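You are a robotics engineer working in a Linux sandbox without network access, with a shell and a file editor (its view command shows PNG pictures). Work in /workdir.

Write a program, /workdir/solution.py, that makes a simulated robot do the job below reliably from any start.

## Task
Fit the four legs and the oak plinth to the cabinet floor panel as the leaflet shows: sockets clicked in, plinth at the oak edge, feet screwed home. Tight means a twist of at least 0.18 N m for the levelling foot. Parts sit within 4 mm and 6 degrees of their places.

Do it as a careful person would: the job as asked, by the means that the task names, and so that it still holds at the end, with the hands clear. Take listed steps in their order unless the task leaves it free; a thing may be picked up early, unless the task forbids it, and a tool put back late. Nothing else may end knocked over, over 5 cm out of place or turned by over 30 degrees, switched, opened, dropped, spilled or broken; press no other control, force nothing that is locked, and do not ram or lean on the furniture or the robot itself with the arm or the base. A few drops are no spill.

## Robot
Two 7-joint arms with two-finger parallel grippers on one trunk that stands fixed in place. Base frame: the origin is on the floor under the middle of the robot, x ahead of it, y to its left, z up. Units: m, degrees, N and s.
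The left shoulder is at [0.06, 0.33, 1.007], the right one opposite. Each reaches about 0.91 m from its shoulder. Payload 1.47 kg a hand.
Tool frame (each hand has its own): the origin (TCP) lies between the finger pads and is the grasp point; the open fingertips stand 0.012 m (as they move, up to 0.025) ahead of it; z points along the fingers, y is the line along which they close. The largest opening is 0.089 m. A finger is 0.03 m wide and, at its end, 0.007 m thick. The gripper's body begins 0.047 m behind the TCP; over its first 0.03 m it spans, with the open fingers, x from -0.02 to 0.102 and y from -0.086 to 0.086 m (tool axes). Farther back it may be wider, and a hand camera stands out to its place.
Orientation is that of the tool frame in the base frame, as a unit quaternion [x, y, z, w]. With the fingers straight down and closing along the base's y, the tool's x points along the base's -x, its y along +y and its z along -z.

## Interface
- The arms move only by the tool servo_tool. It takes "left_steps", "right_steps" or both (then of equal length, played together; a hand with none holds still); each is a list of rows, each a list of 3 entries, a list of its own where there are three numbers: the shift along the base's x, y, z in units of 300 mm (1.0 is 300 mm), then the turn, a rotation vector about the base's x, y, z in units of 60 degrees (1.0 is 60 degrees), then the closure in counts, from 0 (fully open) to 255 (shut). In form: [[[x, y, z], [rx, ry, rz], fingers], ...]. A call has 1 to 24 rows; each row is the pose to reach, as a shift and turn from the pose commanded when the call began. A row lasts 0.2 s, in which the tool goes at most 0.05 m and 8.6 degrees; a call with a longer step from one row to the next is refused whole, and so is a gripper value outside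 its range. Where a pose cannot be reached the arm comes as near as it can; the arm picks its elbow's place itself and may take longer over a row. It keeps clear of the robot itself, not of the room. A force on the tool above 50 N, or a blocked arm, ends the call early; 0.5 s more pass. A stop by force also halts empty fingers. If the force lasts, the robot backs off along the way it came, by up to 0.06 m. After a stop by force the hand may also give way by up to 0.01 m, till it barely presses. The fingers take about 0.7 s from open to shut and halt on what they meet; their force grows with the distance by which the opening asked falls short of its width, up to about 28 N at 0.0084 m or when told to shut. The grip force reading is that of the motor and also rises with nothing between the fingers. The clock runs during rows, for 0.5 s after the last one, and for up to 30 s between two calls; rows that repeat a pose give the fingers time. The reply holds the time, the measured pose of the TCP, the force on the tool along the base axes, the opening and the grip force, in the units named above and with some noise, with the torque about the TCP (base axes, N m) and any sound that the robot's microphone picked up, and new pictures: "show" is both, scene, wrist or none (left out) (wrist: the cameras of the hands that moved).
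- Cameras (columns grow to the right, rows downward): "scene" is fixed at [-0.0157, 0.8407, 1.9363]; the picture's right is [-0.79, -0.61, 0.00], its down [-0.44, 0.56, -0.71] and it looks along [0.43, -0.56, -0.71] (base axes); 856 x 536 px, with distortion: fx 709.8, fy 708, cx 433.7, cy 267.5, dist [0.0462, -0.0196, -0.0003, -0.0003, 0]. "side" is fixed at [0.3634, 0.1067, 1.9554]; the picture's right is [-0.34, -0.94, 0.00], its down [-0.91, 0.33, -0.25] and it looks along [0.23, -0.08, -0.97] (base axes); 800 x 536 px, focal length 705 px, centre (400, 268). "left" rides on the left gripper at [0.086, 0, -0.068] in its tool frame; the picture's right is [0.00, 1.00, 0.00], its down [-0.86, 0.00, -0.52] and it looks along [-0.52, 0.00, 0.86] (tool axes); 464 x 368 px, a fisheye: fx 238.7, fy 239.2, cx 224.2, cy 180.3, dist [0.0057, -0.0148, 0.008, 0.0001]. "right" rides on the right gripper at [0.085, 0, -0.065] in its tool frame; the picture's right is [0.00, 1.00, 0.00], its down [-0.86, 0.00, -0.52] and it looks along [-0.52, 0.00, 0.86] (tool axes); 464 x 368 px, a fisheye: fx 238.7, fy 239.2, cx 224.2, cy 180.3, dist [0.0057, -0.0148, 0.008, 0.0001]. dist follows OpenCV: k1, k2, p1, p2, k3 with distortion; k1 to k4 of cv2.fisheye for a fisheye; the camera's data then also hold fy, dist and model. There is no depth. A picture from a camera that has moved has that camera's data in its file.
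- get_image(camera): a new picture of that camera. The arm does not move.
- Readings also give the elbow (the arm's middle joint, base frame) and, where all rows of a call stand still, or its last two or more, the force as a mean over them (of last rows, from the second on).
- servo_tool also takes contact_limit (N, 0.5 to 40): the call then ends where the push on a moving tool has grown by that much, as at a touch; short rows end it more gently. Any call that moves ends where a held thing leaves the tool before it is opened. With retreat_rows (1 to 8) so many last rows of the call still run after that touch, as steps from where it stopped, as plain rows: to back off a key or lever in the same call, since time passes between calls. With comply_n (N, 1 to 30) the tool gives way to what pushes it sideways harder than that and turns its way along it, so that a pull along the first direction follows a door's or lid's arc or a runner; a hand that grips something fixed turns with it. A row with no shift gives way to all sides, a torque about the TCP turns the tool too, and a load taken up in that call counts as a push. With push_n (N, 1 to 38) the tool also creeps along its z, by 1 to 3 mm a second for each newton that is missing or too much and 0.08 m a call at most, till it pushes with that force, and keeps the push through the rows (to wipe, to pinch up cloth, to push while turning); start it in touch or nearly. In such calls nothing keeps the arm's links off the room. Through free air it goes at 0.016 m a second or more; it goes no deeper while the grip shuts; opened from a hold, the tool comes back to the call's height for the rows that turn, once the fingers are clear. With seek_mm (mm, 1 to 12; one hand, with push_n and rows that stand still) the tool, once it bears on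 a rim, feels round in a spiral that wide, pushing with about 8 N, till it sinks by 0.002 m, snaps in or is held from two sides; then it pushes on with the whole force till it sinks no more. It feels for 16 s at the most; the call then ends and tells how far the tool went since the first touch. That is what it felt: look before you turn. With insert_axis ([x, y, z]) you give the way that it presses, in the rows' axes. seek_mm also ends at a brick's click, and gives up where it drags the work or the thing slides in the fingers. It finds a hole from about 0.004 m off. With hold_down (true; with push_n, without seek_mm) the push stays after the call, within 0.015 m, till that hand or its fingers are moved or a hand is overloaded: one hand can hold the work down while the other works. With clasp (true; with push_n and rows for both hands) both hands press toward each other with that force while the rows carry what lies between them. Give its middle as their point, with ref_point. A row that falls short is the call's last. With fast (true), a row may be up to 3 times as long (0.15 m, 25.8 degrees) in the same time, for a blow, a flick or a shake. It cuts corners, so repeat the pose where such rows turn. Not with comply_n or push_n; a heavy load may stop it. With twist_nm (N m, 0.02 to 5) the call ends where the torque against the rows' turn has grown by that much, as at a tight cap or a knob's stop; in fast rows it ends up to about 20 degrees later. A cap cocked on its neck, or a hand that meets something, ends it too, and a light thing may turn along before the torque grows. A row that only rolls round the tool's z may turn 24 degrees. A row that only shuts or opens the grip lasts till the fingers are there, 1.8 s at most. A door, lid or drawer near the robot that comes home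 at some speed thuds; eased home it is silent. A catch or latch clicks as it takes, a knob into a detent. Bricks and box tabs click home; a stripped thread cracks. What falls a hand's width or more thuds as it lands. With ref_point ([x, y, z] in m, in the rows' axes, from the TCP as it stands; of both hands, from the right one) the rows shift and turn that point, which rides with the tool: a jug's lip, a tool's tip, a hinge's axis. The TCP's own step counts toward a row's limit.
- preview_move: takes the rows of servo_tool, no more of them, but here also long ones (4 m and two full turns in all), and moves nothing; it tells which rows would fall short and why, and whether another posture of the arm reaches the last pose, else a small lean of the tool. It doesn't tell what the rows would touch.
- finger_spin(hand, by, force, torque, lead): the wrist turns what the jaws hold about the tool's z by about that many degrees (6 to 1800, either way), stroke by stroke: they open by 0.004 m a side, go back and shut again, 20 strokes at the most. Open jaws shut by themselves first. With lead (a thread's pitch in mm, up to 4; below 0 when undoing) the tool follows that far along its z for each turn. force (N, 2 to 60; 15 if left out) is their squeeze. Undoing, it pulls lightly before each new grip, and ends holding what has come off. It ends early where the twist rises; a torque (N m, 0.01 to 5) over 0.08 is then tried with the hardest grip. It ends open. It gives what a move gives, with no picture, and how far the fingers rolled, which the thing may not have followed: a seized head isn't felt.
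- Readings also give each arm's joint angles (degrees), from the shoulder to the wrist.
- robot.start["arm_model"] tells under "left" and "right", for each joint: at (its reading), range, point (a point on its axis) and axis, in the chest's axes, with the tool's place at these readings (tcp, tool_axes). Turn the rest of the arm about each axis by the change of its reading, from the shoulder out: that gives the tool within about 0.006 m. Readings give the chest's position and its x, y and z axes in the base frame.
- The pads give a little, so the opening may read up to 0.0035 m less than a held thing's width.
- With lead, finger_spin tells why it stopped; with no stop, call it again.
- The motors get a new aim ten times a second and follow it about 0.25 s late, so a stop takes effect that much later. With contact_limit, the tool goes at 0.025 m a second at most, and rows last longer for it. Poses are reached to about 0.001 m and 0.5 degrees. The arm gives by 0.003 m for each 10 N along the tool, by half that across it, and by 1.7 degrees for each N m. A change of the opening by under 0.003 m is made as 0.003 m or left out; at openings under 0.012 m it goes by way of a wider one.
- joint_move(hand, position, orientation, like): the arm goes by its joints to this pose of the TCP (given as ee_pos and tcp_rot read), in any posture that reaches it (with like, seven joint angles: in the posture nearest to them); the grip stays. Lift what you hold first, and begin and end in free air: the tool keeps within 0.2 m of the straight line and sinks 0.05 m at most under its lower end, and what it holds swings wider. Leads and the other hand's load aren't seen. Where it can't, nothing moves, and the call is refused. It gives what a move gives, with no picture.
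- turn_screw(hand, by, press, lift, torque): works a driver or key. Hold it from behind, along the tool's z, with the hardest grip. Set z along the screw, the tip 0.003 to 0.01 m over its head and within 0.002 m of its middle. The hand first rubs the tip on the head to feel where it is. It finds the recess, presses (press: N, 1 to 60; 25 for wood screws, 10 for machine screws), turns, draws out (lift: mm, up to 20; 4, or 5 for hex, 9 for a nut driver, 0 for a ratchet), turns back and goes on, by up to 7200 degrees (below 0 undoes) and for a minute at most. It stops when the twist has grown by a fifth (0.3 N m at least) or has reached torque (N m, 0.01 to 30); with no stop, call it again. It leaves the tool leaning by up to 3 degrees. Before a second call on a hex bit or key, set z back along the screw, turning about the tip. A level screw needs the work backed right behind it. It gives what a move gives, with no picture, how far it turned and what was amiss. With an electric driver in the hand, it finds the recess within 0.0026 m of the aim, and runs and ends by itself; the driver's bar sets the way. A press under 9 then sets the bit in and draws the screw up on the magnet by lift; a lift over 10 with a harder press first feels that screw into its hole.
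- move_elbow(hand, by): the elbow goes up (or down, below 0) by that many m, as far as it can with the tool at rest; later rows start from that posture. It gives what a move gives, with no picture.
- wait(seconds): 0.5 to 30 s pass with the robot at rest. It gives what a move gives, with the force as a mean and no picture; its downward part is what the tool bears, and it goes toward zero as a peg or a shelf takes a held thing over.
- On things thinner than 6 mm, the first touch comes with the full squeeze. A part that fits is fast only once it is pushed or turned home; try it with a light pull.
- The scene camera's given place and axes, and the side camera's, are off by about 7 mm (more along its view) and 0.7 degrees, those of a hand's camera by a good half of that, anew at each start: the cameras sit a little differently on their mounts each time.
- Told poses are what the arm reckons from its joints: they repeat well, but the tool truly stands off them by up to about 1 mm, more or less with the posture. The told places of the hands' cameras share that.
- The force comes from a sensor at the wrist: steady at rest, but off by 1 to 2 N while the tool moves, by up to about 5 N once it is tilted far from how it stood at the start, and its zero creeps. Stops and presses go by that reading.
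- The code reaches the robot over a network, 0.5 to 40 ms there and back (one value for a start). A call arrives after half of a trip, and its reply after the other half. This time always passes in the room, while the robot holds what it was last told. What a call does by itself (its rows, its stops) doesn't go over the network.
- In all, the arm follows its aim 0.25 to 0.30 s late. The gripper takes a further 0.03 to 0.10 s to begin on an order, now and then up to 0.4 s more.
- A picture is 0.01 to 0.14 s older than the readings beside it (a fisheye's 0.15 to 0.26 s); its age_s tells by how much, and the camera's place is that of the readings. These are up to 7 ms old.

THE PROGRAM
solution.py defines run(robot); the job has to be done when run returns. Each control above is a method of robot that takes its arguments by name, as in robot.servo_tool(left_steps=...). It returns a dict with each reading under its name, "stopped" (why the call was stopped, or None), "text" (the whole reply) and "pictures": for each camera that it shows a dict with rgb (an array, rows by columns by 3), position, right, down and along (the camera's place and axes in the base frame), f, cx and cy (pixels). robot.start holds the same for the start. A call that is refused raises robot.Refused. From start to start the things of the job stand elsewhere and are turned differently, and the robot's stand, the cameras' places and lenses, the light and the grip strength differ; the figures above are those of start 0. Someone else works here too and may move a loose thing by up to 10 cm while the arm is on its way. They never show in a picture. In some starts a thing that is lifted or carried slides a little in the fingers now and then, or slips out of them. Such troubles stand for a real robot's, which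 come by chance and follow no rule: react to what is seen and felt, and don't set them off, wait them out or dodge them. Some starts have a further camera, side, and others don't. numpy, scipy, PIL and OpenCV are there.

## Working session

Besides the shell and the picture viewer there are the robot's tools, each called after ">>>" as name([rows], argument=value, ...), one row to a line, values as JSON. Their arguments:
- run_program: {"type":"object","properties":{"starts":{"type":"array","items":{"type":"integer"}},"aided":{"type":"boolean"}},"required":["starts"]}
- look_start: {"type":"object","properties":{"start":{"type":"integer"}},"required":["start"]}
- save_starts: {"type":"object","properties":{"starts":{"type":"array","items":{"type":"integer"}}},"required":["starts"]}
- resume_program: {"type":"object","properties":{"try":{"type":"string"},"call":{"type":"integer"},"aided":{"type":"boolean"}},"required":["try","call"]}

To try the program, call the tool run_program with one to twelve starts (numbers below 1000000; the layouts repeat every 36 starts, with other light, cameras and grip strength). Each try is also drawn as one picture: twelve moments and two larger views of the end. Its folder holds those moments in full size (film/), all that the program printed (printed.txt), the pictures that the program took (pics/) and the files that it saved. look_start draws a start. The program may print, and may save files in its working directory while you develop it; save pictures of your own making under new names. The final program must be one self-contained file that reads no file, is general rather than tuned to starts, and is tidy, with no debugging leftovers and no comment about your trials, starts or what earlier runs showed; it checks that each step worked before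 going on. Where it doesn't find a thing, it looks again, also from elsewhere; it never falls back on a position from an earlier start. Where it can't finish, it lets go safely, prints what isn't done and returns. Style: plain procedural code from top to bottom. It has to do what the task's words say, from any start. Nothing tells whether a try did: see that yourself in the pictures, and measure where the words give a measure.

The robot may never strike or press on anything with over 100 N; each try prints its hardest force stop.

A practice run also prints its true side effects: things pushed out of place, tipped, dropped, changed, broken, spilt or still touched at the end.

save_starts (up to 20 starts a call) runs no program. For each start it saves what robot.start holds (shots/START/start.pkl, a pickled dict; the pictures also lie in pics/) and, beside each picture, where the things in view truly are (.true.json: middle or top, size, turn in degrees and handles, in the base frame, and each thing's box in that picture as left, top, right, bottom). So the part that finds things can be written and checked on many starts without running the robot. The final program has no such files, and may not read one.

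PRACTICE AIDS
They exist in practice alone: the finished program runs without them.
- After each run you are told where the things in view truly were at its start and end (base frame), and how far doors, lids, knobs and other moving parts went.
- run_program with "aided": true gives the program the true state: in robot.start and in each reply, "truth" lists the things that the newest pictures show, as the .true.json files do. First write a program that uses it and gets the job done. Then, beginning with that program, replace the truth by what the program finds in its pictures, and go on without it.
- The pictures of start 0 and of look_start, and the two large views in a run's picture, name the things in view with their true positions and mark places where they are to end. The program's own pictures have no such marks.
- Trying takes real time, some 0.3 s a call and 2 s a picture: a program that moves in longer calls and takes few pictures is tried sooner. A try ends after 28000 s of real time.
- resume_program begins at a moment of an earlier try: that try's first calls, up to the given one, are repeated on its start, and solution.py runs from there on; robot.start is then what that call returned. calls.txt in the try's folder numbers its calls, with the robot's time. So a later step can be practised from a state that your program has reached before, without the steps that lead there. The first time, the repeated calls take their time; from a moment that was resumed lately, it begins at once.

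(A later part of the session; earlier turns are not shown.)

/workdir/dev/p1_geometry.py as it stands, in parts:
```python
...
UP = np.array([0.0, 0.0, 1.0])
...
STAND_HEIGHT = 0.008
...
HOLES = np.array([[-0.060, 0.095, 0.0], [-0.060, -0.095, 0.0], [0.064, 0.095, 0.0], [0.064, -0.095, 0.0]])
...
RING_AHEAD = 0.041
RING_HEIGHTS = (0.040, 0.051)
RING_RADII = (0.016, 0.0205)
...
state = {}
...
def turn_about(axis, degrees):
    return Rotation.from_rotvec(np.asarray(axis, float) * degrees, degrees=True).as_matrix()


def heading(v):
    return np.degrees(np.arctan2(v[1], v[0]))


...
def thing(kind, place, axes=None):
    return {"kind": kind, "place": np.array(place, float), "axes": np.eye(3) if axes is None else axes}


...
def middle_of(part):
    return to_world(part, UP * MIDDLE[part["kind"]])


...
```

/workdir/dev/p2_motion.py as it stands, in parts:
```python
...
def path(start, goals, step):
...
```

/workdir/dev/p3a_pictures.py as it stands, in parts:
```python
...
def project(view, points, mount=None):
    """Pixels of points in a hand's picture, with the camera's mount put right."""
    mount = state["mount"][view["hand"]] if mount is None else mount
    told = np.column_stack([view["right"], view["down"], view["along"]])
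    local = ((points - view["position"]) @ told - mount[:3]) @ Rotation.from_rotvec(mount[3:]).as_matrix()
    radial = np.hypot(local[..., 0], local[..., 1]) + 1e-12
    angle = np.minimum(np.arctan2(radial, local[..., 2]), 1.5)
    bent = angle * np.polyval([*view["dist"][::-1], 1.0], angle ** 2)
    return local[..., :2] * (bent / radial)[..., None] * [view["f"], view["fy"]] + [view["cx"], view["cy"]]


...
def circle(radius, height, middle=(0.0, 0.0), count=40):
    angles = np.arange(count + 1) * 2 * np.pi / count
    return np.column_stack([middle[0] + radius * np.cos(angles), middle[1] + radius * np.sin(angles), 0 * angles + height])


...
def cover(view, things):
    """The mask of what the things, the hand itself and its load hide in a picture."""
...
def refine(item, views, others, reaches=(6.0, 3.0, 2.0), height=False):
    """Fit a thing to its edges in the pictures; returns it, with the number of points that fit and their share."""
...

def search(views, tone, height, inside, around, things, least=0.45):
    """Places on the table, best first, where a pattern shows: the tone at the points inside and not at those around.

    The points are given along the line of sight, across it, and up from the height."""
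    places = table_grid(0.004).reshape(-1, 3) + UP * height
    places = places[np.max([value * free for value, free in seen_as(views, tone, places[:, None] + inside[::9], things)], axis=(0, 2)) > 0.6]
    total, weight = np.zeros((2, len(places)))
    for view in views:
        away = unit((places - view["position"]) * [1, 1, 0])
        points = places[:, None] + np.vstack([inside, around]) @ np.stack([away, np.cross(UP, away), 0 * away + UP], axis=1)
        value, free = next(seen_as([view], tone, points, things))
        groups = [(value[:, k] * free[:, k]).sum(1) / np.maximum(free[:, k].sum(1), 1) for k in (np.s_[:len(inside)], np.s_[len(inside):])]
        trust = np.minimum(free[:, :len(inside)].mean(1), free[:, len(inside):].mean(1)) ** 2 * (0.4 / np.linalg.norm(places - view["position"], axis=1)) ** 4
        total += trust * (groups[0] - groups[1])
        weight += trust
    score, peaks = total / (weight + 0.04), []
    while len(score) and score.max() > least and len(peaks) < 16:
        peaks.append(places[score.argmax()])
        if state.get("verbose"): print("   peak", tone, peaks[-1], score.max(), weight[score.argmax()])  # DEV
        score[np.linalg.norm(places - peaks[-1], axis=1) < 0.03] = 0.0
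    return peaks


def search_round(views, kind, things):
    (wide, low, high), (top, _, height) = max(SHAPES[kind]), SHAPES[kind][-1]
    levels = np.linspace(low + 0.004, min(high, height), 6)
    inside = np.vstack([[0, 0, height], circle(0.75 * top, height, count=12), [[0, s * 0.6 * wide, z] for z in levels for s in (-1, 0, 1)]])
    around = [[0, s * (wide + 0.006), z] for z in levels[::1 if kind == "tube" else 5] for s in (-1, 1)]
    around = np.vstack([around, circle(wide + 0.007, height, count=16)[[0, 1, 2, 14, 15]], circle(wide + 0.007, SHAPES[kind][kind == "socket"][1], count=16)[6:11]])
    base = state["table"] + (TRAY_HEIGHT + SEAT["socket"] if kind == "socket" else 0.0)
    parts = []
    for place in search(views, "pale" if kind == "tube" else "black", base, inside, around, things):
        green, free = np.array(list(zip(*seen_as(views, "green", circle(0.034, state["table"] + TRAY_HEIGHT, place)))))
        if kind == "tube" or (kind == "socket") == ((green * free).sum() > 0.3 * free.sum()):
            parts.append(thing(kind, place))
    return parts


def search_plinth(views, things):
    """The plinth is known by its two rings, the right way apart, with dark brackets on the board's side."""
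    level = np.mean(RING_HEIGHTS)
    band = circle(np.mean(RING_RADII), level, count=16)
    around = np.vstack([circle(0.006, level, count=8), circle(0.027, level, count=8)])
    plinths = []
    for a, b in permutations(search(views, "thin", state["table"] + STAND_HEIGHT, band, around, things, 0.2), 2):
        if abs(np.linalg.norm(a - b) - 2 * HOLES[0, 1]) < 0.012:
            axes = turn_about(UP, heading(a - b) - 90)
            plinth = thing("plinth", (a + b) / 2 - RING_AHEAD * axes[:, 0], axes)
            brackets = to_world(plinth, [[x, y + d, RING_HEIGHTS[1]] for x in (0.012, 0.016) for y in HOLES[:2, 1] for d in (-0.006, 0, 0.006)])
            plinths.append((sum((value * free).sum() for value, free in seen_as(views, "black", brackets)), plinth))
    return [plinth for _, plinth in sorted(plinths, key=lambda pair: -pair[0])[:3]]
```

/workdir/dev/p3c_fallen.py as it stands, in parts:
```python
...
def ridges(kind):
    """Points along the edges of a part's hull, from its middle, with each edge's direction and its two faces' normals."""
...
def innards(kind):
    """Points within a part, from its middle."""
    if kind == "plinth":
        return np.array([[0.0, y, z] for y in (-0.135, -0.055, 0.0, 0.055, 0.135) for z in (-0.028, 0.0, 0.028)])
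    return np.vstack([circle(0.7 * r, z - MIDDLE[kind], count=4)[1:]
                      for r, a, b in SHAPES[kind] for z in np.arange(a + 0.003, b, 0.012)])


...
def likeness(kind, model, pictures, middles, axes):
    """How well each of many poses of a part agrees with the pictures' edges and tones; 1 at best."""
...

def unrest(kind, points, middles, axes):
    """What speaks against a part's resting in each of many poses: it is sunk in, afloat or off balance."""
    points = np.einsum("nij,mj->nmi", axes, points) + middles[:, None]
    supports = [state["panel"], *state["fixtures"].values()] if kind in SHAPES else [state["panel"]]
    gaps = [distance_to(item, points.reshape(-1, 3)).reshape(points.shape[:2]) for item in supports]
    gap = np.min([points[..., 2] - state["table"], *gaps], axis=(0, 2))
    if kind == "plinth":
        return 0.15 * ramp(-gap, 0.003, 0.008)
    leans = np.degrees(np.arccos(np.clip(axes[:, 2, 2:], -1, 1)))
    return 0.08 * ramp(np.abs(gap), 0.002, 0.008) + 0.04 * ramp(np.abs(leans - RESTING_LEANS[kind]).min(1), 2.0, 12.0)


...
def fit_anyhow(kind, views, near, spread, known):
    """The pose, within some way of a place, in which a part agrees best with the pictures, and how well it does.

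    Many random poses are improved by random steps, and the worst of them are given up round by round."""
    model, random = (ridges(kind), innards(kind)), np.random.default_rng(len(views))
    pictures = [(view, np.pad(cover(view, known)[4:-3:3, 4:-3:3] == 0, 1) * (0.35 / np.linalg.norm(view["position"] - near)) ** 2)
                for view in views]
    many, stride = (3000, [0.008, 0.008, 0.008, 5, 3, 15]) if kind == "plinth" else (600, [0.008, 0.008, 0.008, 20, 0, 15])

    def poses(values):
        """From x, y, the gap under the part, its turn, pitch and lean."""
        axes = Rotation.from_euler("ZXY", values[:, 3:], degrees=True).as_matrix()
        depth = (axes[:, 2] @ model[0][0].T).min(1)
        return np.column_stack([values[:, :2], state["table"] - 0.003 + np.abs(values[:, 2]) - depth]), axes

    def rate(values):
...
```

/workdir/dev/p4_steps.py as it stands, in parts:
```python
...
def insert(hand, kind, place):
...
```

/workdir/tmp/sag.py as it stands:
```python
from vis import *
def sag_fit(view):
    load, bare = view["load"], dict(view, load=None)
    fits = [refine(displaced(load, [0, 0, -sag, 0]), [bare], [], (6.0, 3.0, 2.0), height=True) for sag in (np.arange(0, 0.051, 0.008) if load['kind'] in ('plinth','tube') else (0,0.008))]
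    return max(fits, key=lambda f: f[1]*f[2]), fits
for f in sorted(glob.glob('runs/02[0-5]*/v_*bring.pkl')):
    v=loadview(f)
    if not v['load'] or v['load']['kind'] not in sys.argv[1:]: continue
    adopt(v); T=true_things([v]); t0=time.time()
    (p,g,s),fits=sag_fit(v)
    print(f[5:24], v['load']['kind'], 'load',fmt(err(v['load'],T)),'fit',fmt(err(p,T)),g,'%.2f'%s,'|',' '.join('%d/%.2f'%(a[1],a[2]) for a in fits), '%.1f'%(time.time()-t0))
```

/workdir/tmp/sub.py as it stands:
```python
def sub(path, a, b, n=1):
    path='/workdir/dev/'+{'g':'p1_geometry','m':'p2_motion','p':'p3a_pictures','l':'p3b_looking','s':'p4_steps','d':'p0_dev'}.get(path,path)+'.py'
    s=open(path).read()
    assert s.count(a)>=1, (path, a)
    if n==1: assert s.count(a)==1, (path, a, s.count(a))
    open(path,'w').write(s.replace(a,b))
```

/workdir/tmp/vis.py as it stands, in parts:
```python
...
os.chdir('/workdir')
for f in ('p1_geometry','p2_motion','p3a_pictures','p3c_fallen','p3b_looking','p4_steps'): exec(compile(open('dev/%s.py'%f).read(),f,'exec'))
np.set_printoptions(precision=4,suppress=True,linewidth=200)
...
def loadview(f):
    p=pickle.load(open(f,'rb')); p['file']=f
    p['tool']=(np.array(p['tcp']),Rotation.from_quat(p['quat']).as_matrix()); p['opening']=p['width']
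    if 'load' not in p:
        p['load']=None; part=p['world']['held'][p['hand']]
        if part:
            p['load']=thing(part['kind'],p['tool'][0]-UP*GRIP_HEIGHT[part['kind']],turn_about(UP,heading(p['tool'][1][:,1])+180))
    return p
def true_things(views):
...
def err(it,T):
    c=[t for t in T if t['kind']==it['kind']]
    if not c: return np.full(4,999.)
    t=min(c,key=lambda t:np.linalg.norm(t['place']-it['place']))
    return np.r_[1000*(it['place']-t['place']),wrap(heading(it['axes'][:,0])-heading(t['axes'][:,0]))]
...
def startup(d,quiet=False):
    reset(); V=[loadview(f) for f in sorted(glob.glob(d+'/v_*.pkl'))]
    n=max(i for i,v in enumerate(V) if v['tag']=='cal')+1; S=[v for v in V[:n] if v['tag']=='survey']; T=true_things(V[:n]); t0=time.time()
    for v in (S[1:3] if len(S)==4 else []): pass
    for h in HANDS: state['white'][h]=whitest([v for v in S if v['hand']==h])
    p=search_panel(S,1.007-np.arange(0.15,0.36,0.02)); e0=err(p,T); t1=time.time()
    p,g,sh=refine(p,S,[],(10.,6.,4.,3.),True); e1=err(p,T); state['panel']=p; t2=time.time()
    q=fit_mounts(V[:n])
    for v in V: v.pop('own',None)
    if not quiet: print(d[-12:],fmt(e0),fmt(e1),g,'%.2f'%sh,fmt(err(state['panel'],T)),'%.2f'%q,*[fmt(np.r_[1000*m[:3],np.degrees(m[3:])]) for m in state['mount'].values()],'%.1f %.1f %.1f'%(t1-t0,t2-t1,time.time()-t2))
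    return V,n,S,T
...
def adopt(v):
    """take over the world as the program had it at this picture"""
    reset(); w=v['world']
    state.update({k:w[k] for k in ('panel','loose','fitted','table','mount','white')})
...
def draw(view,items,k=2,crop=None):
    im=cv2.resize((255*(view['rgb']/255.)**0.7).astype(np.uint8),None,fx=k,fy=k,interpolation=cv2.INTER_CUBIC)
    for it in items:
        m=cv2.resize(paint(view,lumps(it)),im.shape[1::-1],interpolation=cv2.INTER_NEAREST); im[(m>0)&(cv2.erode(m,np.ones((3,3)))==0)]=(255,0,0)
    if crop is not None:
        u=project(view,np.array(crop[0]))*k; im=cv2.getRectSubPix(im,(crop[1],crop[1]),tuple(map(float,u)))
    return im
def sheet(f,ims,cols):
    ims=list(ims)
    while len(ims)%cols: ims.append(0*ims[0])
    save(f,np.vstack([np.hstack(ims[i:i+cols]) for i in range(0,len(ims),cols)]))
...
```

```bash
cd /workdir/tmp; sed -i 's#02\[0-5\]#02[0-9]#; s#else (0,0.008)#else (0,0.005,0.010,0.015)#' sag.py; OMP_NUM_THREADS=1 python3 sag.py foot > sag_f.txt; cat > sagstat.py <<'E'
import re,sys,numpy as np
R=[]
for l in open(sys.argv[1]):
    a=re.findall(r'\[([^\]]*)\]',l); ld=[float(x) for x in a[0].split()]; ft=[float(x) for x in a[1].split()]
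    g,s=l.split(']')[2].split()[:2]; R.append(ld[:3]+ft[:3]+[float(g),float(s)])
    if abs(ld[2])>2.5 or abs(ft[2])>4: print(l.rstrip()[:150])
R=np.array(R); print(len(R)); print(np.percentile(R,[0,5,50,95,100],axis=0).round(2))
E
python3 sagstat.py sag_f.txt | tail -25; cd ..; echo seeks; grep -h "seek=" runs/0[12]*/log.txt | wc -l; grep -H "seek=" runs/02*/log.txt | cut -c1-24,60-200 | sed 's/  */ /g' | cut -c1-190
```

```text
022_start114/v_044_ foot load [  0.4   0.6  -0.4  20.6] fit [  5.7   2.5 -12.9  20.6] 8 0.36 | 7/0.41 7/0.39 3/0.15 8/0.36 0.1
022_start120/v_044_ foot load [  1.5   1.0  -0.1  24.3] fit [ -9.3  -3.5 -18.4  24.3] 10 0.48 | 8/0.44 8/0.44 10/0.48 3/0.15 0.1
022_start54/v_045_r foot load [ -1.0  -0.1   0.2  22.6] fit [  3.0   0.6   6.3  22.6] 8 0.57 | 8/0.57 5/0.31 3/0.17 3/0.17 0.1
024_start122/v_122_ foot load [  1.6  -0.7 -10.0 -129.3] fit [  0.9  -0.8 -19.0 -129.3] 21 0.84 | 20/0.80 20/0.83 21/0.84 21/0.84 0.2
024_start127/v_116_ foot load [  3.0   1.6  -0.1  -4.2] fit [  8.1   3.3   6.2  -4.2] 3 0.50 | 3/0.50 4/0.36 2/0.11 4/0.21 0.2
024_start127/v_131_ foot load [ -0.5   0.0  -3.9 -14.0] fit [ -0.2  -2.2  -1.2 -14.0] 13 1.00 | 13/0.93 13/1.00 13/0.93 12/0.80 0.1
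025_start100/v_051_ foot load [  0.3   1.3   0.2  20.9] fit [  4.0   0.6   5.2  20.9] 4 0.50 | 4/0.50 3/0.27 2/0.12 0/0.00 0.1
025_start100/v_057_ foot load [ -0.1  -0.5   0.1  10.0] fit [  0.1  -0.2   4.3  10.0] 19 0.83 | 17/0.81 17/0.77 19/0.83 18/0.78 0.2
025_start107/v_044_ foot load [ -0.4  -0.3  -0.0  21.1] fit [  3.0   1.1   6.4  21.1] 10 0.67 | 10/0.67 6/0.35 4/0.22 6/0.22 0.1
025_start110/v_045_ foot load [  0.3  -0.5   0.0  35.6] fit [ -5.8  -0.5 -14.6  35.6] 11 0.50 | 9/0.53 7/0.39 11/0.50 5/0.24 0.2
025_start110/v_048_ foot load [ -0.1   0.1   0.2  20.7] fit [ -6.2  -3.6  -8.4  20.7] 9 0.47 | 6/0.46 9/0.47 6/0.29 8/0.42 0.2
025_start8/v_044_r_ foot load [  1.1  -0.3   1.0  22.3] fit [  2.8   0.2   4.7  22.3] 10 0.62 | 10/0.62 6/0.35 6/0.21 5/0.25 0.2
025_start8/v_050_r_ foot load [  0.7   0.4   0.0  30.5] fit [ -1.7  -2.4 -16.8  30.5] 20 0.62 | 13/0.72 14/0.78 19/0.59 20/0.62 0.1
026_start130/v_048_ foot load [ -0.0   0.0   0.7  23.4] fit [  2.7   0.2   5.6  23.4] 7 0.47 | 7/0.47 6/0.35 6/0.30 4/0.21 0.2
026_start133/v_095_ foot load [  0.6   1.0   0.5  21.7] fit [  3.8   1.9   5.8  21.7] 10 0.67 | 10/0.67 6/0.35 3/0.16 2/0.11 0.1
026_start134/v_048_ foot load [  0.3  -0.3   0.8  35.4] fit [-11.0  -3.5 -22.4  35.4] 13 0.50 | 9/0.53 9/0.53 13/0.50 4/0.20 0.2
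026_start134/v_060_ foot load [ -0.1  -1.7   1.1  21.2] fit [  2.2  -0.5   4.4  21.2] 9 0.56 | 9/0.56 4/0.25 5/0.28 3/0.15 0.2
026_start136/v_048_ foot load [ -0.5   0.3  -0.0  37.3] fit [  3.2   6.9   5.3  37.3] 6 0.86 | 6/0.86 8/0.62 3/0.16 2/0.11 0.1
026_start136/v_078_ foot load [  2.3  -0.6  10.5  17.7] fit [ -0.3  -1.0   0.0  17.7] 12 0.67 | 3/0.25 12/0.67 12/0.67 9/0.47 0.2
104
[[ -2.    -1.7  -10.   -12.3   -4.9  -22.4    3.     0.33]
 [ -1.1   -0.8   -0.77  -5.89  -2.84 -14.34   6.     0.41]
 [  0.2    0.     0.     0.1   -0.5   -0.4   12.5    0.75]
 [  1.1    1.28   0.98   3.     2.15   5.55  24.     1.  ]
 [  3.     2.    10.5    8.1    6.9   20.6   29.     1.  ]]
seeks
31
runs/022_start100/log.tx504 0.8285 -38.7 16.1] F [5.6, 2.9, 6.3] Tz 0.0 w 0.0296 g 28.0 push=9.0 seek=6 ['the left tool went since the first touch: [0.0019, -0.0065
runs/022_start100/log.tx26 0.8267 -24.9 15.5] F [-0.1, -0.4, 0.9] Tz 0.02 w 0.03 g 28.2 push=9.0 seek=6 STOP row 4 (left hand): it sank and bears again, or is held f
runs/022_start100/log.tx11 0.8862 13.2 40.3] F [1.5, 8.0, 7.1] Tz -0.01 w 0.052 g 25.5 push=9.0 seek=6 ['the right tool went since the first touch: [0.0, -0.0059, -
runs/022_start112/log.tx31 0.8863 39.2 1.5] F [-0.6, 7.5, 7.7] Tz 0.0 w 0.052 g 28.0 push=9.0 seek=6 ['the right tool went since the first touch: [0.0005, -0.0065, 
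runs/022_start115/log.tx482 0.7946 13.7 31.8] F [0.3, -0.4, 0.8] Tz 0.02 w 0.0405 g 27.3 push=9.0 seek=6 STOP row 4 (right hand): it sank and bears again, or is held
runs/022_start115/log.tx819 0.8269 12.8 15.1] F [0.3, -0.2, 1.1] Tz 0.01 w 0.0297 g 27.9 push=9.0 seek=6 STOP row 4 (right hand): it sank and bears again, or is held
runs/022_start115/log.tx552 0.8263 13.8 26.2] F [4.4, 3.6, 6.9] Tz 0.0 w 0.03 g 28.3 push=9.0 seek=6 ['the right tool went since the first touch: [0.0027, -0.007, 0
runs/022_start117/log.tx590 0.8253 13.4 15.6] F [-1.6, 6.3, 6.7] Tz 0.02 w 0.0296 g 27.8 push=9.0 seek=6 ['the right tool went since the first touch: [0.0062, 0.002
runs/022_start118/log.tx487 0.7947 13.6 31.8] F [-1.0, -0.4, 1.6] Tz 0.07 w 0.0416 g 27.2 push=9.0 seek=6 STOP row 4 (right hand): it sank and bears again, or is hel
runs/022_start120/log.tx559 0.8265 16.8 14.7] F [-7.5, -2.0, 8.7] Tz 0.01 w 0.0296 g 28.2 push=9.0 seek=6 ['the right tool went since the first touch: [-0.0045, 0.0
runs/022_start120/log.tx61 0.8269 26.2 26.0] F [0.1, 7.0, 7.1] Tz -0.04 w 0.0296 g 28.0 push=9.0 seek=6 ['the right tool went since the first touch: [0.0072, -0.002
runs/022_start54/log.txt65 0.8261 16.8 0.4] F [-0.3, 0.1, 0.5] Tz 0.0 w 0.0296 g 28.2 push=9.0 seek=6 STOP row 4 (right hand): it sank and bears again, or is held fr
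runs/024_start121/log.tx17 0.7937 -41.1 25.6 -0.2] F [0.2, 0.1, 2.1] Tz -0.02 w 0.0416 g 27.7 push=9.0 seek=6 STOP row 4 (left hand): it sank and bears again, or is 
runs/024_start121/log.tx044 0.8256 -30.5 -0.0 -0.4] F [0.0, 0.2, 0.1] Tz 0.01 w 0.0296 g 28.0 push=9.0 seek=6 STOP row 4 (left hand): it sank and bears again, or is 
runs/024_start122/log.tx734 0.7943 -36.2 39.5 0.1] F [4.6, 2.1, 6.3] Tz 0.01 w 0.0415 g 27.5 push=9.0 seek=6 ['the left tool went since the first touch: [0.0011, -0
runs/024_start127/log.tx925 0.8252 13.2 15.3 0.1] F [-0.4, -0.1, 0.2] Tz 0.03 w 0.0296 g 28.1 push=9.0 seek=6 STOP row 4 (right hand): it sank and bears again, or is
runs/024_start127/log.tx1168 0.8804 18.6 1.3 -0.1] F [-3.9, -1.0, 1.2] Tz 0.03 w 0.0522 g 26.6 push=9.0 seek=6 STOP row 4 (right hand): it sank and bears again, or i
runs/025_start100/log.tx35 0.8270 -24.5 15.3 0.5] F [-4.1, 5.7, 7.8] Tz 0.02 w 0.03 g 27.7 push=9.0 seek=6 ['the left tool went since the first touch: [0.0077, 0.00
runs/025_start100/log.tx221 0.8511 -90.2 -0.3 1.0] F [3.4, 5.5, 4.1] Tz 0.26 w 0.016 g 28.4 push=9.0 seek=6 ['the right tool went since the first touch: [0.0003, -0
runs/025_start104/log.tx69 0.7941 -30.3 0.8 0.5] F [4.4, 4.2, 6.6] Tz 0.01 w 0.0411 g 27.7 push=9.0 seek=6 ['the left tool went since the first touch: [0.0021, -0.0
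runs/025_start104/log.tx747 0.7944 -7.3 33.0 0.7] F [3.2, 3.8, 7.2] Tz 0.03 w 0.0416 g 28.0 push=9.0 seek=6 ['the right tool went since the first touch: [0.0026, -0
runs/025_start110/log.tx826 0.8272 12.9 0.4 0.6] F [-1.4, 6.4, 6.9] Tz 0.03 w 0.0297 g 27.7 push=9.0 seek=6 ['the right tool went since the first touch: [0.0065, -0
runs/025_start112/log.tx4 0.7951 -24.7 24.9 0.0] F [0.1, 0.3, 0.5] Tz -0.01 w 0.0415 g 27.5 push=9.0 seek=6 STOP row 4 (left hand): it sank and bears again, or is he
runs/025_start54/log.txt00 0.8279 10.7 15.2 0.3] F [-0.1, 0.3, 0.5] Tz 0.0 w 0.0293 g 27.5 push=9.0 seek=6 STOP row 4 (right hand): it sank and bears again, or is he
runs/026_start129/log.tx14 0.8263 -25.2 0.1 0.6] F [-2.9, 5.8, 6.6] Tz 0.04 w 0.03 g 27.9 push=9.0 seek=6 ['the left tool went since the first touch: [0.0068, 0.003
runs/026_start131/log.tx721 0.8865 33.1 26.2 1.0] F [0.7, 6.5, 7.1] Tz 0.0 w 0.0522 g 26.7 push=9.0 seek=6 ['the right tool went since the first touch: [0.0006, -0.
runs/026_start135/log.tx18 0.8264 26.2 25.1 -0.0] F [0.5, 0.0, 0.8] Tz 0.02 w 0.03 g 27.9 push=9.0 seek=6 STOP row 4 (right hand): it sank and bears again, or is hel
runs/026_start136/log.tx105 0.8918 18.9 -0.4 0.5] F [-4.1, 1.2, 7.0] Tz -0.03 w 0.052 g 26.0 push=9.0 seek=6 ['the right tool went since the first touch: [0.0051, 0
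```

```bash
cd /workdir; for f in runs/022_start100 runs/022_start112 runs/026_start131 runs/025_start110 runs/025_start104; do echo == $f; grep -B5 -A4 "seek=" $f/log.txt | grep -v -E "SEEN|picture" | sed 's/  */ /g; s/ q .*//; s/the \(left\|right\) tool went since the first touch//; s/(.* hand)//' | cut -c1-150 | tail -9; done
```

```text
== runs/022_start100
INHAND foot [-0.3 0.4 0.2] 0
 #315 t=507.1 R n=9 [0.6979 0.0764 0.9083 12.7 39.3] F [-0.1, 0.0, -0.3] Tz 0.02 w 0.052 g 25.3
 #316 t=509.0 R n=3 [0.6974 0.0772 0.8871 12.7 38.6] F [-1.0, -0.4, -0.4] Tz 0.04 w 0.052 g 25.5 cont=4.0 STOP row 3 : touch
 #317 t=510.2 R n=1 [0.6979 0.0770 0.8870 12.6 39.0] F [-0.4, 0.2, -0.3] Tz 0.03 w 0.052 g 25.8 cont=6.0 STOP row 1 : touch
 #318 t=527.4 R n=4 [0.6979 0.0711 0.8862 13.2 40.3] F [1.5, 8.0, 7.1] Tz -0.01 w 0.052 g 25.5 push=9.0 seek=6 [': [0.0, -0.0059, -0.0005]']
 #319 t=528.8 R n=4 [0.6973 0.0707 0.8864 13.2 40.3] F [1.5, 7.8, 8.3] Tz 0.0 w 0.052 g 25.3 push=10.0
 #320 t=530.2 R n=4 [0.6987 0.0690 0.8865 13.0 39.7] F [0.7, 5.4, 1.4] Tz 0.01 w 0.052 g 25.9 push=1.0
inserted foot off [ 0.0008 -0.0074 0.0042 0.3382 0.6591] False
 #321 t=531.8 R n=1 [0.6987 0.0692 0.8865 13.1 39.7] F [0.1, 0.3, -0.3] Tz 0.01 w 0.0736 g 0.0
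== runs/022_start112
 #245 t=388.8 R n=4 [0.5745 0.0793 0.9076 39.0 -0.3] F [0.3, 0.2, -0.1] Tz -0.02 w 0.052 g 27.3
 #246 t=389.8 R n=2 [0.5741 0.0791 0.9087 39.0 -0.3] F [0.2, 0.0, -0.3] Tz -0.01 w 0.052 g 27.6
 #247 t=391.5 R n=3 [0.5737 0.0790 0.8868 38.5 0.2] F [0.6, 0.0, 0.2] Tz 0.0 w 0.052 g 27.1 cont=4.0 STOP row 3 : touch
 #248 t=392.6 R n=1 [0.5740 0.0794 0.8867 39.0 0.1] F [0.4, 0.0, 0.8] Tz -0.01 w 0.052 g 27.3 cont=6.0 STOP row 1 : touch
 #249 t=409.7 R n=4 [0.5744 0.0731 0.8863 39.2 1.5] F [-0.6, 7.5, 7.7] Tz 0.0 w 0.052 g 28.0 push=9.0 seek=6 [': [0.0005, -0.0065, -0.0002]']
 #250 t=411.0 R n=4 [0.5742 0.0731 0.8863 39.2 1.5] F [-0.5, 6.8, 9.3] Tz 0.0 w 0.052 g 27.3 push=10.0
 #251 t=412.3 R n=4 [0.5746 0.0716 0.8866 39.0 0.9] F [-0.8, 5.8, 1.3] Tz -0.01 w 0.052 g 27.4 push=1.0
inserted foot off [ 0.0008 -0.0076 0.0045 0.1233 0.8911] False
 #252 t=413.6 R n=1 [0.5747 0.0711 0.8867 39.2 1.0] F [0.2, 0.2, 0.0] Tz -0.02 w 0.0734 g 0.1
== runs/026_start131
INHAND foot [-1. 0.2 0.2] 1
 #579 t=1077.7 R n=8 [0.6964 0.0791 0.9084 32.7 24.9 -0.2] F [-0.2, -0.5, -0.3] Tz 0.03 w 0.0522 g 26.5 ['stops so far: 1']
 #580 t=1079.4 R n=3 [0.6964 0.0786 0.8873 32.7 24.8 -0.2] F [0.1, -0.2, 0.7] Tz 0.03 w 0.0522 g 27.0 cont=4.0 STOP row 3 : touch ['stops so far: 1']
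 #581 t=1080.6 R n=1 [0.6967 0.0786 0.8872 32.8 24.9 -0.1] F [0.1, -0.1, 0.8] Tz 0.01 w 0.0522 g 27.1 cont=6.0 STOP row 1 : touch ['stops so far: 1']
 #582 t=1097.7 R n=4 [0.6975 0.0721 0.8865 33.1 26.2 1.0] F [0.7, 6.5, 7.1] Tz 0.0 w 0.0522 g 26.7 push=9.0 seek=6 [': [0.0006, -0.0068, -0.0005]', 's
 #583 t=1099.0 R n=4 [0.6969 0.0716 0.8866 33.0 26.3 1.0] F [0.3, 6.4, 8.9] Tz -0.01 w 0.0522 g 26.8 push=10.0 ['stops so far: 1']
 #584 t=1100.4 R n=4 [0.6979 0.0720 0.8866 33.0 25.6 1.1] F [-1.0, 5.4, 2.2] Tz 0.0 w 0.0522 g 26.8 push=1.0 ['stops so far: 1']
inserted foot off [ 0.0014 -0.0065 0.0039 0.3329 0.6425 1.0977] False
 #585 t=1101.9 R n=1 [0.6978 0.0722 0.8866 33.0 25.6 1.1] F [0.2, -0.7, 0.0] Tz 0.05 w 0.0735 g 0.1 ['stops so far: 1']
== runs/025_start110
 #147 t=259.8 R n=2 [0.7185 -0.1817 0.8679 12.6 -0.2 -0.1] F [-0.1, 0.1, -0.4] Tz 0.01 w 0.0297 g 28.0 ['stops so far: 1']
 #148 t=260.8 R n=2 [0.7187 -0.1807 0.8689 12.6 0.4 0.1] F [-0.3, 0.0, -0.5] Tz 0.0 w 0.0297 g 27.8 ['stops so far: 1']
 #149 t=262.6 R n=5 [0.7191 -0.1808 0.8459 12.6 0.4 0.1] F [-0.5, 0.1, 0.0] Tz -0.01 w 0.0297 g 28.2 cont=4.0 STOP row 4 : touch ['stops so far: 1']
 #150 t=263.7 R n=3 [0.7189 -0.1814 0.8444 12.6 0.0 0.1] F [0.1, -0.5, -0.5] Tz 0.01 w 0.0297 g 27.9 cont=6.0 STOP row 2 : touch ['stops so far: 1']
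 #151 t=282.1 R n=4 [0.7256 -0.1826 0.8272 12.9 0.4 0.6] F [-1.4, 6.4, 6.9] Tz 0.03 w 0.0297 g 27.7 push=9.0 seek=6 [': [0.0065, -0.0015, 0.0001]', 's
 #152 t=283.4 R n=4 [0.7254 -0.1827 0.8271 13.0 0.7 0.7] F [-1.2, 7.0, 9.9] Tz 0.02 w 0.0297 g 27.5 push=10.0 ['stops so far: 1']
 #153 t=284.8 R n=4 [0.7255 -0.1842 0.8272 12.9 -0.0 0.6] F [-2.1, 5.2, 2.5] Tz 0.02 w 0.0297 g 27.7 push=1.0 ['stops so far: 1']
inserted tube off [ 0.0065 -0.0029 0.0006 0.251 -0.0497 0.582 ] False
 #154 t=286.2 R n=1 [0.7255 -0.1841 0.8271 12.9 -0.0 0.7] F [-0.1, 0.2, -0.1] Tz 0.0 w 0.0504 g 0.1 ['stops so far: 1']
== runs/025_start104
 #114 t=199.8 R n=2 [0.7815 -0.1687 0.8262 -7.2 31.9 -0.1] F [-0.1, -0.3, -0.3] Tz 0.02 w 0.0416 g 27.8
 #115 t=200.7 R n=2 [0.7816 -0.1677 0.8252 -7.2 31.9 -0.1] F [-0.4, -0.4, -0.5] Tz 0.04 w 0.0416 g 27.4
 #116 t=202.6 R n=4 [0.7822 -0.1678 0.8037 -7.7 32.3 -0.3] F [-0.2, 0.0, -0.6] Tz 0.0 w 0.0416 g 27.9 cont=4.0 STOP row 4 : touch
 #117 t=203.6 R n=2 [0.7818 -0.1676 0.8032 -7.6 32.4 -0.2] F [-1.7, 0.2, -1.0] Tz 0.03 w 0.0416 g 28.0 cont=6.0 STOP row 2 : touch
 #118 t=221.4 R n=4 [0.7849 -0.1747 0.7944 -7.3 33.0 0.7] F [3.2, 3.8, 7.2] Tz 0.03 w 0.0416 g 28.0 push=9.0 seek=6 [': [0.0026, -0.0071, 0.0]']
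 #119 t=223.3 R n=7 [0.7845 -0.1744 0.7925 -7.3 34.7 1.2] F [2.4, 4.0, 27.7] Tz -0.07 w 0.042 g 27.9 push=30.0 ['heard: snap']
 #120 t=224.6 R n=4 [0.7844 -0.1749 0.7925 -7.3 33.3 0.9] F [2.8, 4.4, 4.8] Tz -0.04 w 0.042 g 28.4 push=1.0
inserted socket off [ 0.0025 -0.0067 -0.0009 0.0649 1.2558 0.8599] True
 #121 t=226.0 R n=1 [0.7843 -0.1751 0.7925 -7.3 33.3 0.9] F [-0.2, -0.2, -0.3] Tz 0.01 w 0.0607 g 0.0
```

```bash
cd /workdir; grep -H "SEEN loose plinth" runs/0{1[89],2}*/log.txt | sed 's/  */ /g; s/\[ /[/g' | python3 -c "
import sys,re,numpy as np
T=[];F=[]
for l in sys.stdin:
    m=re.search(r'\] (\S+) (\d+) (\S+) err \[([^\]]*)\] (\S+)',l)
    if not m: continue
    e=np.linalg.norm([float(x) for x in m[4].split()])
    (T if e<6 and abs(float(m[5]))<5 else F).append((float(m[3]),int(m[2]),round(e),l[5:17]))
print('true',len(T),' '.join('%.2f/%d'%t[:2] for t in sorted(T)))
print('false',len(F),' '.join('%.2f/%d/%d'%t[:3] for t in sorted(F)[::-1][:30]))
"; cat > tmp/p135.py <<'E'
from vis import *
V,n,S,T=startup('runs/026_start135')
state['verbose']=1
V=V[:n]
print([ (p['place'],heading(p['axes'][:,0])) for p in search_plinth(V,[state['panel']])])
sheet('a.png',[draw(v,[],k=1) for v in V if v['hand']=='right'],3)
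E
cd tmp; python3 p135.py
```

```text
true 72 0.47/284 0.47/289 0.49/300 0.49/305 0.50/302 0.50/306 0.52/293 0.52/320 0.52/328 0.53/296 0.53/336 0.54/281 0.55/308 0.55/349 0.56/346 0.57/319 0.57/348 0.57/349 0.57/351 0.58/307 0.58/308 0.58/317 0.58/354 0.59/374 0.59/613 0.60/313 0.60/318 0.60/318 0.60/319 0.60/373 0.60/379 0.61/309 0.61/316 0.61/329 0.61/342 0.61/623 0.61/623 0.62/343 0.62/608 0.62/635 0.63/334 0.63/339 0.63/358 0.63/361 0.64/338 0.64/367 0.65/248 0.65/369 0.65/375 0.65/383 0.66/245 0.66/252 0.67/374 0.67/377 0.68/262 0.68/398 0.68/540 0.69/257 0.69/266 0.69/438 0.69/545 0.70/268 0.70/270 0.70/271 0.70/376 0.70/555 0.72/745 0.74/287 0.74/409 0.74/710 0.76/721 0.78/300
false 168 0.75/18/580 0.57/469/83 0.57/467/82 0.57/231/82 0.56/460/82 0.55/227/83 0.55/225/82 0.55/223/82 0.55/209/82 0.55/34/563 0.53/555/83 0.53/219/82 0.53/213/82 0.52/547/82 0.51/194/83 0.51/181/208 0.50/527/82 0.50/165/184 0.48/160/207 0.48/73/527 0.47/193/686 0.47/95/386 0.46/299/83 0.46/170/192 0.46/159/199 0.46/153/198 0.46/71/528 0.45/156/199 0.45/156/199 0.44/499/82
026_start135 [  1.1   2.0  -1.0   1.0] [ -0.5  -0.6  -2.3  -0.0] 674 1.00 [  0.6  -0.7   0.6  -0.2] 1.00 [  0.7  -3.5  -1.5  -0.2   0.2  -0.1] [  0.0  -0.3  -2.3  -0.1  -0.0   0.2] 1.6 0.1 1.3
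   peak thin [0.5001 0.564  0.7486] 0.3549553669142217 0.2174426629068647
   peak thin [0.4761 0.316  0.7486] 0.3463767504437632 1.1837833595733496
   peak thin [0.9321 0.096  0.7486] 0.3422826939124158 2.482649724357668
   peak thin [0.4921 0.288  0.7486] 0.3152204238371401 0.9936854771387787
   peak thin [0.4641 0.568  0.7486] 0.2920760183978926 0.19947069747462257
   peak thin [0.9321 0.648  0.7486] 0.28702764581012086 0.30396639503050954
   peak thin [0.4961 0.344  0.7486] 0.2451232069073632 1.2897991473744461
   peak thin [1.0561 0.252  0.7486] 0.24507500036712462 0.05736991759044469
   peak thin [0.4681 0.608  0.7486] 0.2374513351602767 0.16468170705862953
   peak thin [0.8961 0.644  0.7486] 0.23376562302069698 0.3580684678594075
   peak thin [0.9601 0.668  0.7486] 0.23266074929879965 0.14733252362832175
   peak thin [0.9481 0.068  0.7486] 0.22677887356029297 3.0461798754232214
   peak thin [0.4521 0.292  0.7486] 0.22540064343700195 0.603999080468193
   peak thin [0.9481 0.012  0.7486] 0.2244225356813503 3.913702740653109
   peak thin [0.7601 0.296  0.7486] 0.21992400800172449 3.0470527395682567
   peak thin [0.8521 0.628  0.7486] 0.20567181136358673 0.4530163270525534
[(array([1.0262, 0.1485, 0.7486]), np.float64(141.51980175165704)), (array([0.962 , 0.1995, 0.7486]), np.float64(-38.48019824834299))]
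```

View /workdir/tmp/a.png

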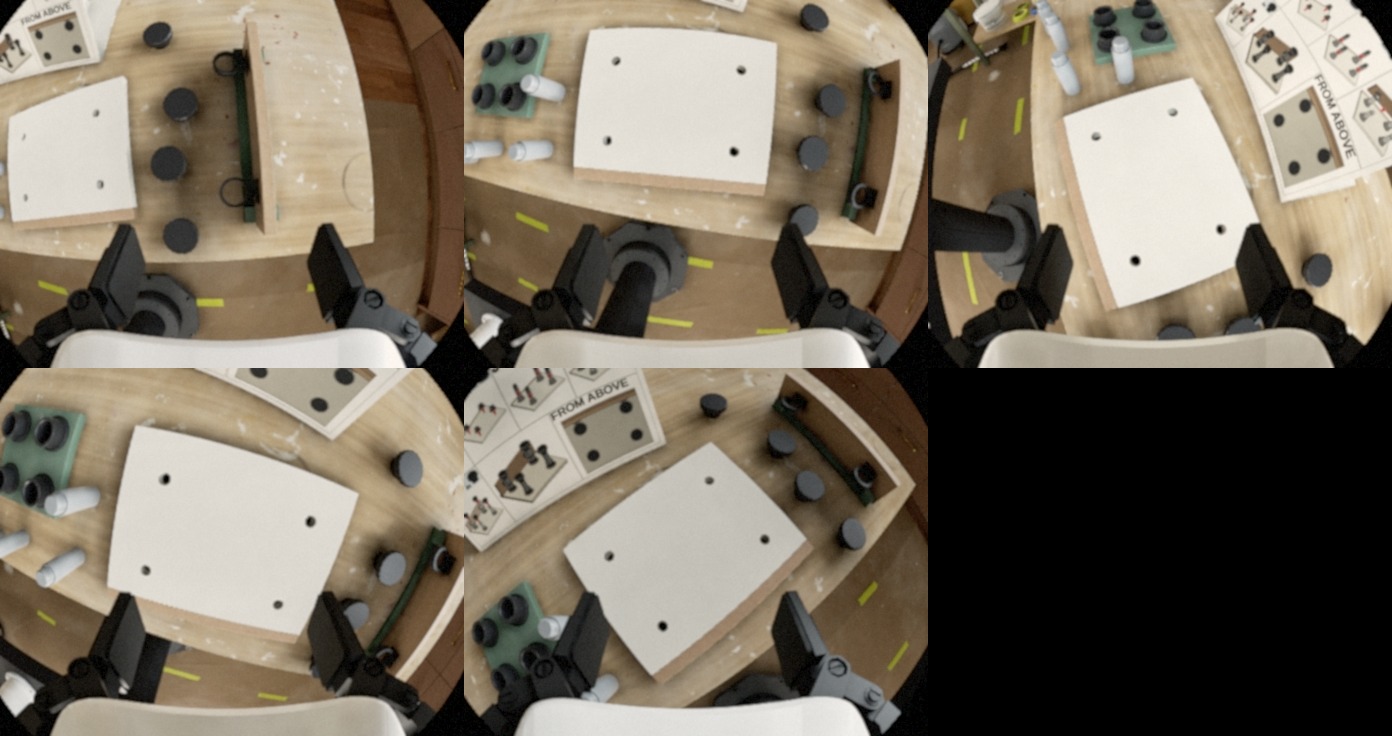

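```bash
cd /workdir; cat > tmp/pl2.py <<'E'
from vis import *
import re
src=open('/workdir/dev/p3a_pictures.py').read()
exec(src[src.index('def search(views'):src.index('def search_round')].replace('len(peaks) < 16','len(peaks) < NP'))
def like(p,views,known):
    near=middle_of(p)
    pictures=[(view, np.pad(cover(view, known)[4:-3:3, 4:-3:3] == 0, 1) * (0.35 / np.linalg.norm(view["position"] - near)) ** 2) for view in views]
    return likeness('plinth',(ridges('plinth'),innards('plinth')),pictures,near[None],p['axes'][None])[0]
for d in sys.argv[1:]:
    V=[loadview(f) for f in sorted(glob.glob(d+'/v_*.pkl'))[:14]]
    n=max(i for i,v in enumerate(V) if v['tag']=='cal')+1; adopt(V[n]); state['loose']=[]; V=V[:n]; T=true_things(V)
    o=d[5:]
    for name,NP,W in (('all16',16,V),('all40',40,V),('s16',16,V[:4]),('s40',40,V[:4])):
        o+=' |'
        for g in search_plinth(W,[state['panel']]):
            p,good,sh=refine(g,V,[]); e=err(p,T); ok=np.linalg.norm(e)<7
            o+=' %s%.2f/%.2f'%('T' if ok else 'm' if np.linalg.norm(e[:3])<90 else 'f',sh,like(p,V,[])) if name=='s40' else ' T' if ok else ' .'
    print(o,flush=True)
E
cd tmp; D=($(cd ..; ls -d runs/02[2456]_*)); (OMP_NUM_THREADS=1 python3 pl2.py ${D[@]:0:18} > o1.txt 2>&1 &); OMP_NUM_THREADS=1 python3 pl2.py ${D[@]:18} > o2.txt 2>&1; sleep 20; cat o1.txt o2.txt
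```

```text
022_start100 | T . . | T . . | T . . | T0.58/0.78 f0.20/0.29 f0.21/0.24
022_start104 | T . . | T . . | T . . | T0.52/0.79 f0.28/0.37 f0.16/0.43
022_start107 | T . . | T . . | T . . | T0.56/0.77 f0.32/0.37 f0.40/0.40
022_start110 | . . | . . | . . . | f0.34/0.21 f0.28/0.32 f0.29/0.26
022_start111 | T . . | T . . | T . . | T0.70/0.79 f0.17/0.36 f0.16/0.35
022_start112 | T . . | T . . | T . . | T0.65/0.80 m0.42/0.47 f0.09/0.36
022_start114 | T . | T . | T . . | T0.47/0.78 f0.16/0.36 f0.22/0.41
022_start115 | T . | T . | T . . | T0.65/0.81 f0.23/0.47 f0.26/0.40
022_start117 | T . . | T . . | T . . | T0.50/0.79 f0.39/0.38 f0.15/0.45
022_start118 | T . | T . | T . . | T0.63/0.77 f0.19/0.34 f0.33/0.31
022_start120 | T . | T . | T . . | T0.66/0.78 m0.41/0.46 f0.33/0.04
022_start54 | T . . | T . . | T . . | T0.58/0.79 f0.21/0.27 f0.25/0.29
024_start121 | . . | . . | T . . | T0.73/0.79 f0.18/0.25 m0.39/0.51
024_start122 | T . . | T . . | T . . | T0.64/0.79 f0.32/0.39 f0.45/0.44
024_start123 | T . | T . | T . . | T0.56/0.79 m0.39/0.47 f0.27/0.37
024_start124 | T . . | T . . | T . . | T0.69/0.80 f0.29/0.34 m0.40/0.48
024_start125 | T . . | T . . | T . . | T0.59/0.75 f0.23/0.17 f0.24/0.19
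024_start126 | T . . | T . . | T . . | T0.68/0.79 f0.31/0.39 m0.42/0.46
024_start127 | T . . | T . . | . . . | f0.35/0.39 f0.39/0.30 f0.28/0.21
024_start128 | T . . | T . . | T . . | T0.61/0.77 m0.42/0.35 f0.30/0.38
025_start100 | T . . | T . . | T . . | T0.61/0.78 f0.37/0.36 f0.29/0.36
025_start104 | T . . | T . . | T . . | T0.49/0.78 m0.34/0.46 f0.19/0.18
025_start107 | T . . | T . . | T . . | T0.52/0.78 f0.29/0.36 f0.38/0.41
025_start109 | T . . | T . . | T . | T0.64/0.77 m0.40/0.40
025_start110 | | | T . . | T0.81/0.76 m0.38/0.39 f0.29/0.36
025_start112 | T . . | T . . | T . | T0.65/0.80 m0.43/0.48
025_start54 | T . . | T . . | T . . | T0.58/0.78 f0.40/0.37 f0.18/0.52
025_start8 | T . | T . | T . . | T0.47/0.78 f0.17/0.55 f0.26/0.41
026_start129 | T . . | T . . | T . . | T0.54/0.78 f0.22/0.23 f0.22/0.22
026_start130 | T . . | T . . | T . | T0.59/0.78 m0.41/0.42
026_start131 | T . . | T . . | T . . | T0.60/0.78 f0.39/0.37 f0.30/0.35
026_start132 | T . . | T . . | T . . | T0.52/0.79 f0.11/0.33 f0.11/0.35
026_start133 | T . | T . | T . . | T0.74/0.77 f0.15/0.30 f0.17/0.21
026_start134 | T . . | T . . | T . . | T0.58/0.80 f0.06/0.43 m0.39/0.48
026_start135 | . . | . . | T . . | T0.60/0.76 m0.40/0.42 f0.27/0.33
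026_start136 | T . . | T . . | T . . | T0.62/0.79 f0.30/0.37 m0.40/0.47
```

```bash
cd /workdir; python3 - <<'E'
import sys; sys.path.insert(0,'tmp')
from sub import sub
s=open('dev/p3a_pictures.py').read()
i=s.index('def search_plinth')
s=s[:i]+'''def search_plinth(views, things):
    """The plinth is known by its two rings, the right way apart, with the oak board beside them."""
    level = np.mean(RING_HEIGHTS)
    band = circle(np.mean(RING_RADII), level, count=16)
    around = np.vstack([circle(0.006, level, count=8), circle(0.027, level, count=8)])
    plinths = []
    for some in [views] + [[view] for view in views]:
        for a, b in permutations(search(some, "thin", state["table"] + STAND_HEIGHT, band, around, things, 0.2), 2):
            if abs(np.linalg.norm(a - b) - 2 * HOLES[0, 1]) < 0.012:
                axes = turn_about(UP, heading(a - b) - 90)
                plinths.append(thing("plinth", (a + b) / 2 - RING_AHEAD * axes[:, 0], axes))
    likely = sorted(plinths, key=lambda plinth: -agreement(plinth, views, things))[:3]
    return [plinth for plinth, _, _ in (refine(guess, views, []) for guess in likely) if agreement(plinth, views, things) > 0.68]


'''
open('dev/p3a_pictures.py','w').write(s)
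sub('p3c_fallen','''def unrest(kind''','''def trusted(views, near, known):
    """The views, each with a map of how far its pixels count for something near a place."""
    return [(view, np.pad(cover(view, known)[4:-3:3, 4:-3:3] == 0, 1) * (0.35 / np.linalg.norm(view["position"] - near)) ** 2)
            for view in views]


def agreement(part, views, known):
    kind, middle = part["kind"], middle_of(part)
    return likeness(kind, (ridges(kind), innards(kind)), trusted(views, middle, known), middle[None], part["axes"][None])[0]


def unrest(kind''')
sub('p3c_fallen','''    model, random = (ridges(kind), innards(kind)), np.random.default_rng(len(views))
    pictures = [(view, np.pad(cover(view, known)[4:-3:3, 4:-3:3] == 0, 1) * (0.35 / np.linalg.norm(view["position"] - near)) ** 2)
                for view in views]
''','''    model, pictures, random = (ridges(kind), innards(kind)), trusted(views, near, known), np.random.default_rng(len(views))
''')
E
cat > tmp/pl2.py <<'E'
from vis import *
for d in sys.argv[1:]:
    V=[loadview(f) for f in sorted(glob.glob(d+'/v_*.pkl'))[:14]]
    n=max(i for i,v in enumerate(V) if v['tag']=='cal')+1; adopt(V[n]); state['loose']=[]; V=V[:n]; T=true_things(V)
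    o=d[5:]; t0=time.time()
    for g in search_plinth(V,[state['panel']]):
        p,good,sh=refine(g,V,[]); e=err(p,T); ok=np.linalg.norm(e)<7
        o+=' %s%.2f/%.2f'%('T' if ok else 'm' if np.linalg.norm(e[:3])<90 else 'f',sh,agreement(p,V,[]))
    print(o,'%.0fs'%(time.time()-t0),flush=True)
E
cd tmp; D=($(cd ..; ls -d runs/02[2456]_*)); (OMP_NUM_THREADS=1 python3 pl2.py ${D[@]:0:18} > o1.txt 2>&1 &); OMP_NUM_THREADS=1 python3 pl2.py ${D[@]:18} > o2.txt 2>&1; sleep 20; cat o1.txt o2.txt | paste - - 
```

```text
022_start100 T0.58/0.78 T0.58/0.78 5s	022_start104 T0.52/0.79 T0.52/0.79 5s
022_start107 T0.56/0.77 T0.56/0.77 T0.56/0.77 5s	022_start110 T0.78/0.76 4s
022_start111 T0.70/0.80 T0.70/0.80 T0.70/0.80 5s	022_start112 T0.65/0.80 T0.65/0.80 5s
022_start114 T0.47/0.78 T0.47/0.78 T0.47/0.78 5s	022_start115 T0.65/0.80 T0.65/0.80 5s
022_start117 T0.50/0.79 T0.50/0.79 5s	022_start118 T0.63/0.77 T0.63/0.77 T0.63/0.77 4s
022_start120 T0.66/0.78 T0.66/0.78 4s	022_start54 T0.57/0.79 T0.57/0.79 4s
024_start121 T0.73/0.79 5s	024_start122 T0.63/0.79 T0.63/0.79 5s
024_start123 T0.56/0.79 T0.56/0.79 5s	024_start124 T0.69/0.80 T0.69/0.80 5s
024_start125 T0.60/0.75 T0.60/0.75 5s	024_start126 T0.68/0.78 T0.68/0.78 5s
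024_start127 T0.52/0.78 T0.52/0.78 T0.52/0.78 6s	024_start128 T0.60/0.77 T0.60/0.77 T0.60/0.77 5s
025_start100 T0.61/0.78 T0.61/0.78 T0.61/0.78 5s	025_start104 T0.49/0.78 T0.49/0.78 5s
025_start107 T0.53/0.78 T0.53/0.78 T0.53/0.78 5s	025_start109 T0.64/0.77 T0.64/0.77 T0.64/0.77 5s
025_start110 T0.81/0.76 4s	025_start112 T0.65/0.80 T0.65/0.80 T0.65/0.80 5s
025_start54 T0.57/0.78 T0.57/0.78 T0.57/0.78 5s	025_start8 T0.47/0.78 T0.47/0.78 4s
026_start129 T0.55/0.78 T0.55/0.78 T0.54/0.78 4s	026_start130 T0.59/0.78 T0.59/0.78 4s
026_start131 T0.60/0.78 T0.60/0.78 T0.60/0.78 5s	026_start132 T0.52/0.79 T0.52/0.79 T0.52/0.79 5s
026_start133 T0.74/0.77 T0.74/0.77 T0.74/0.77 4s	026_start134 T0.58/0.80 T0.58/0.80 5s
026_start135 T0.60/0.76 5s	026_start136 T0.63/0.78 T0.63/0.79 T0.63/0.78 5s
```

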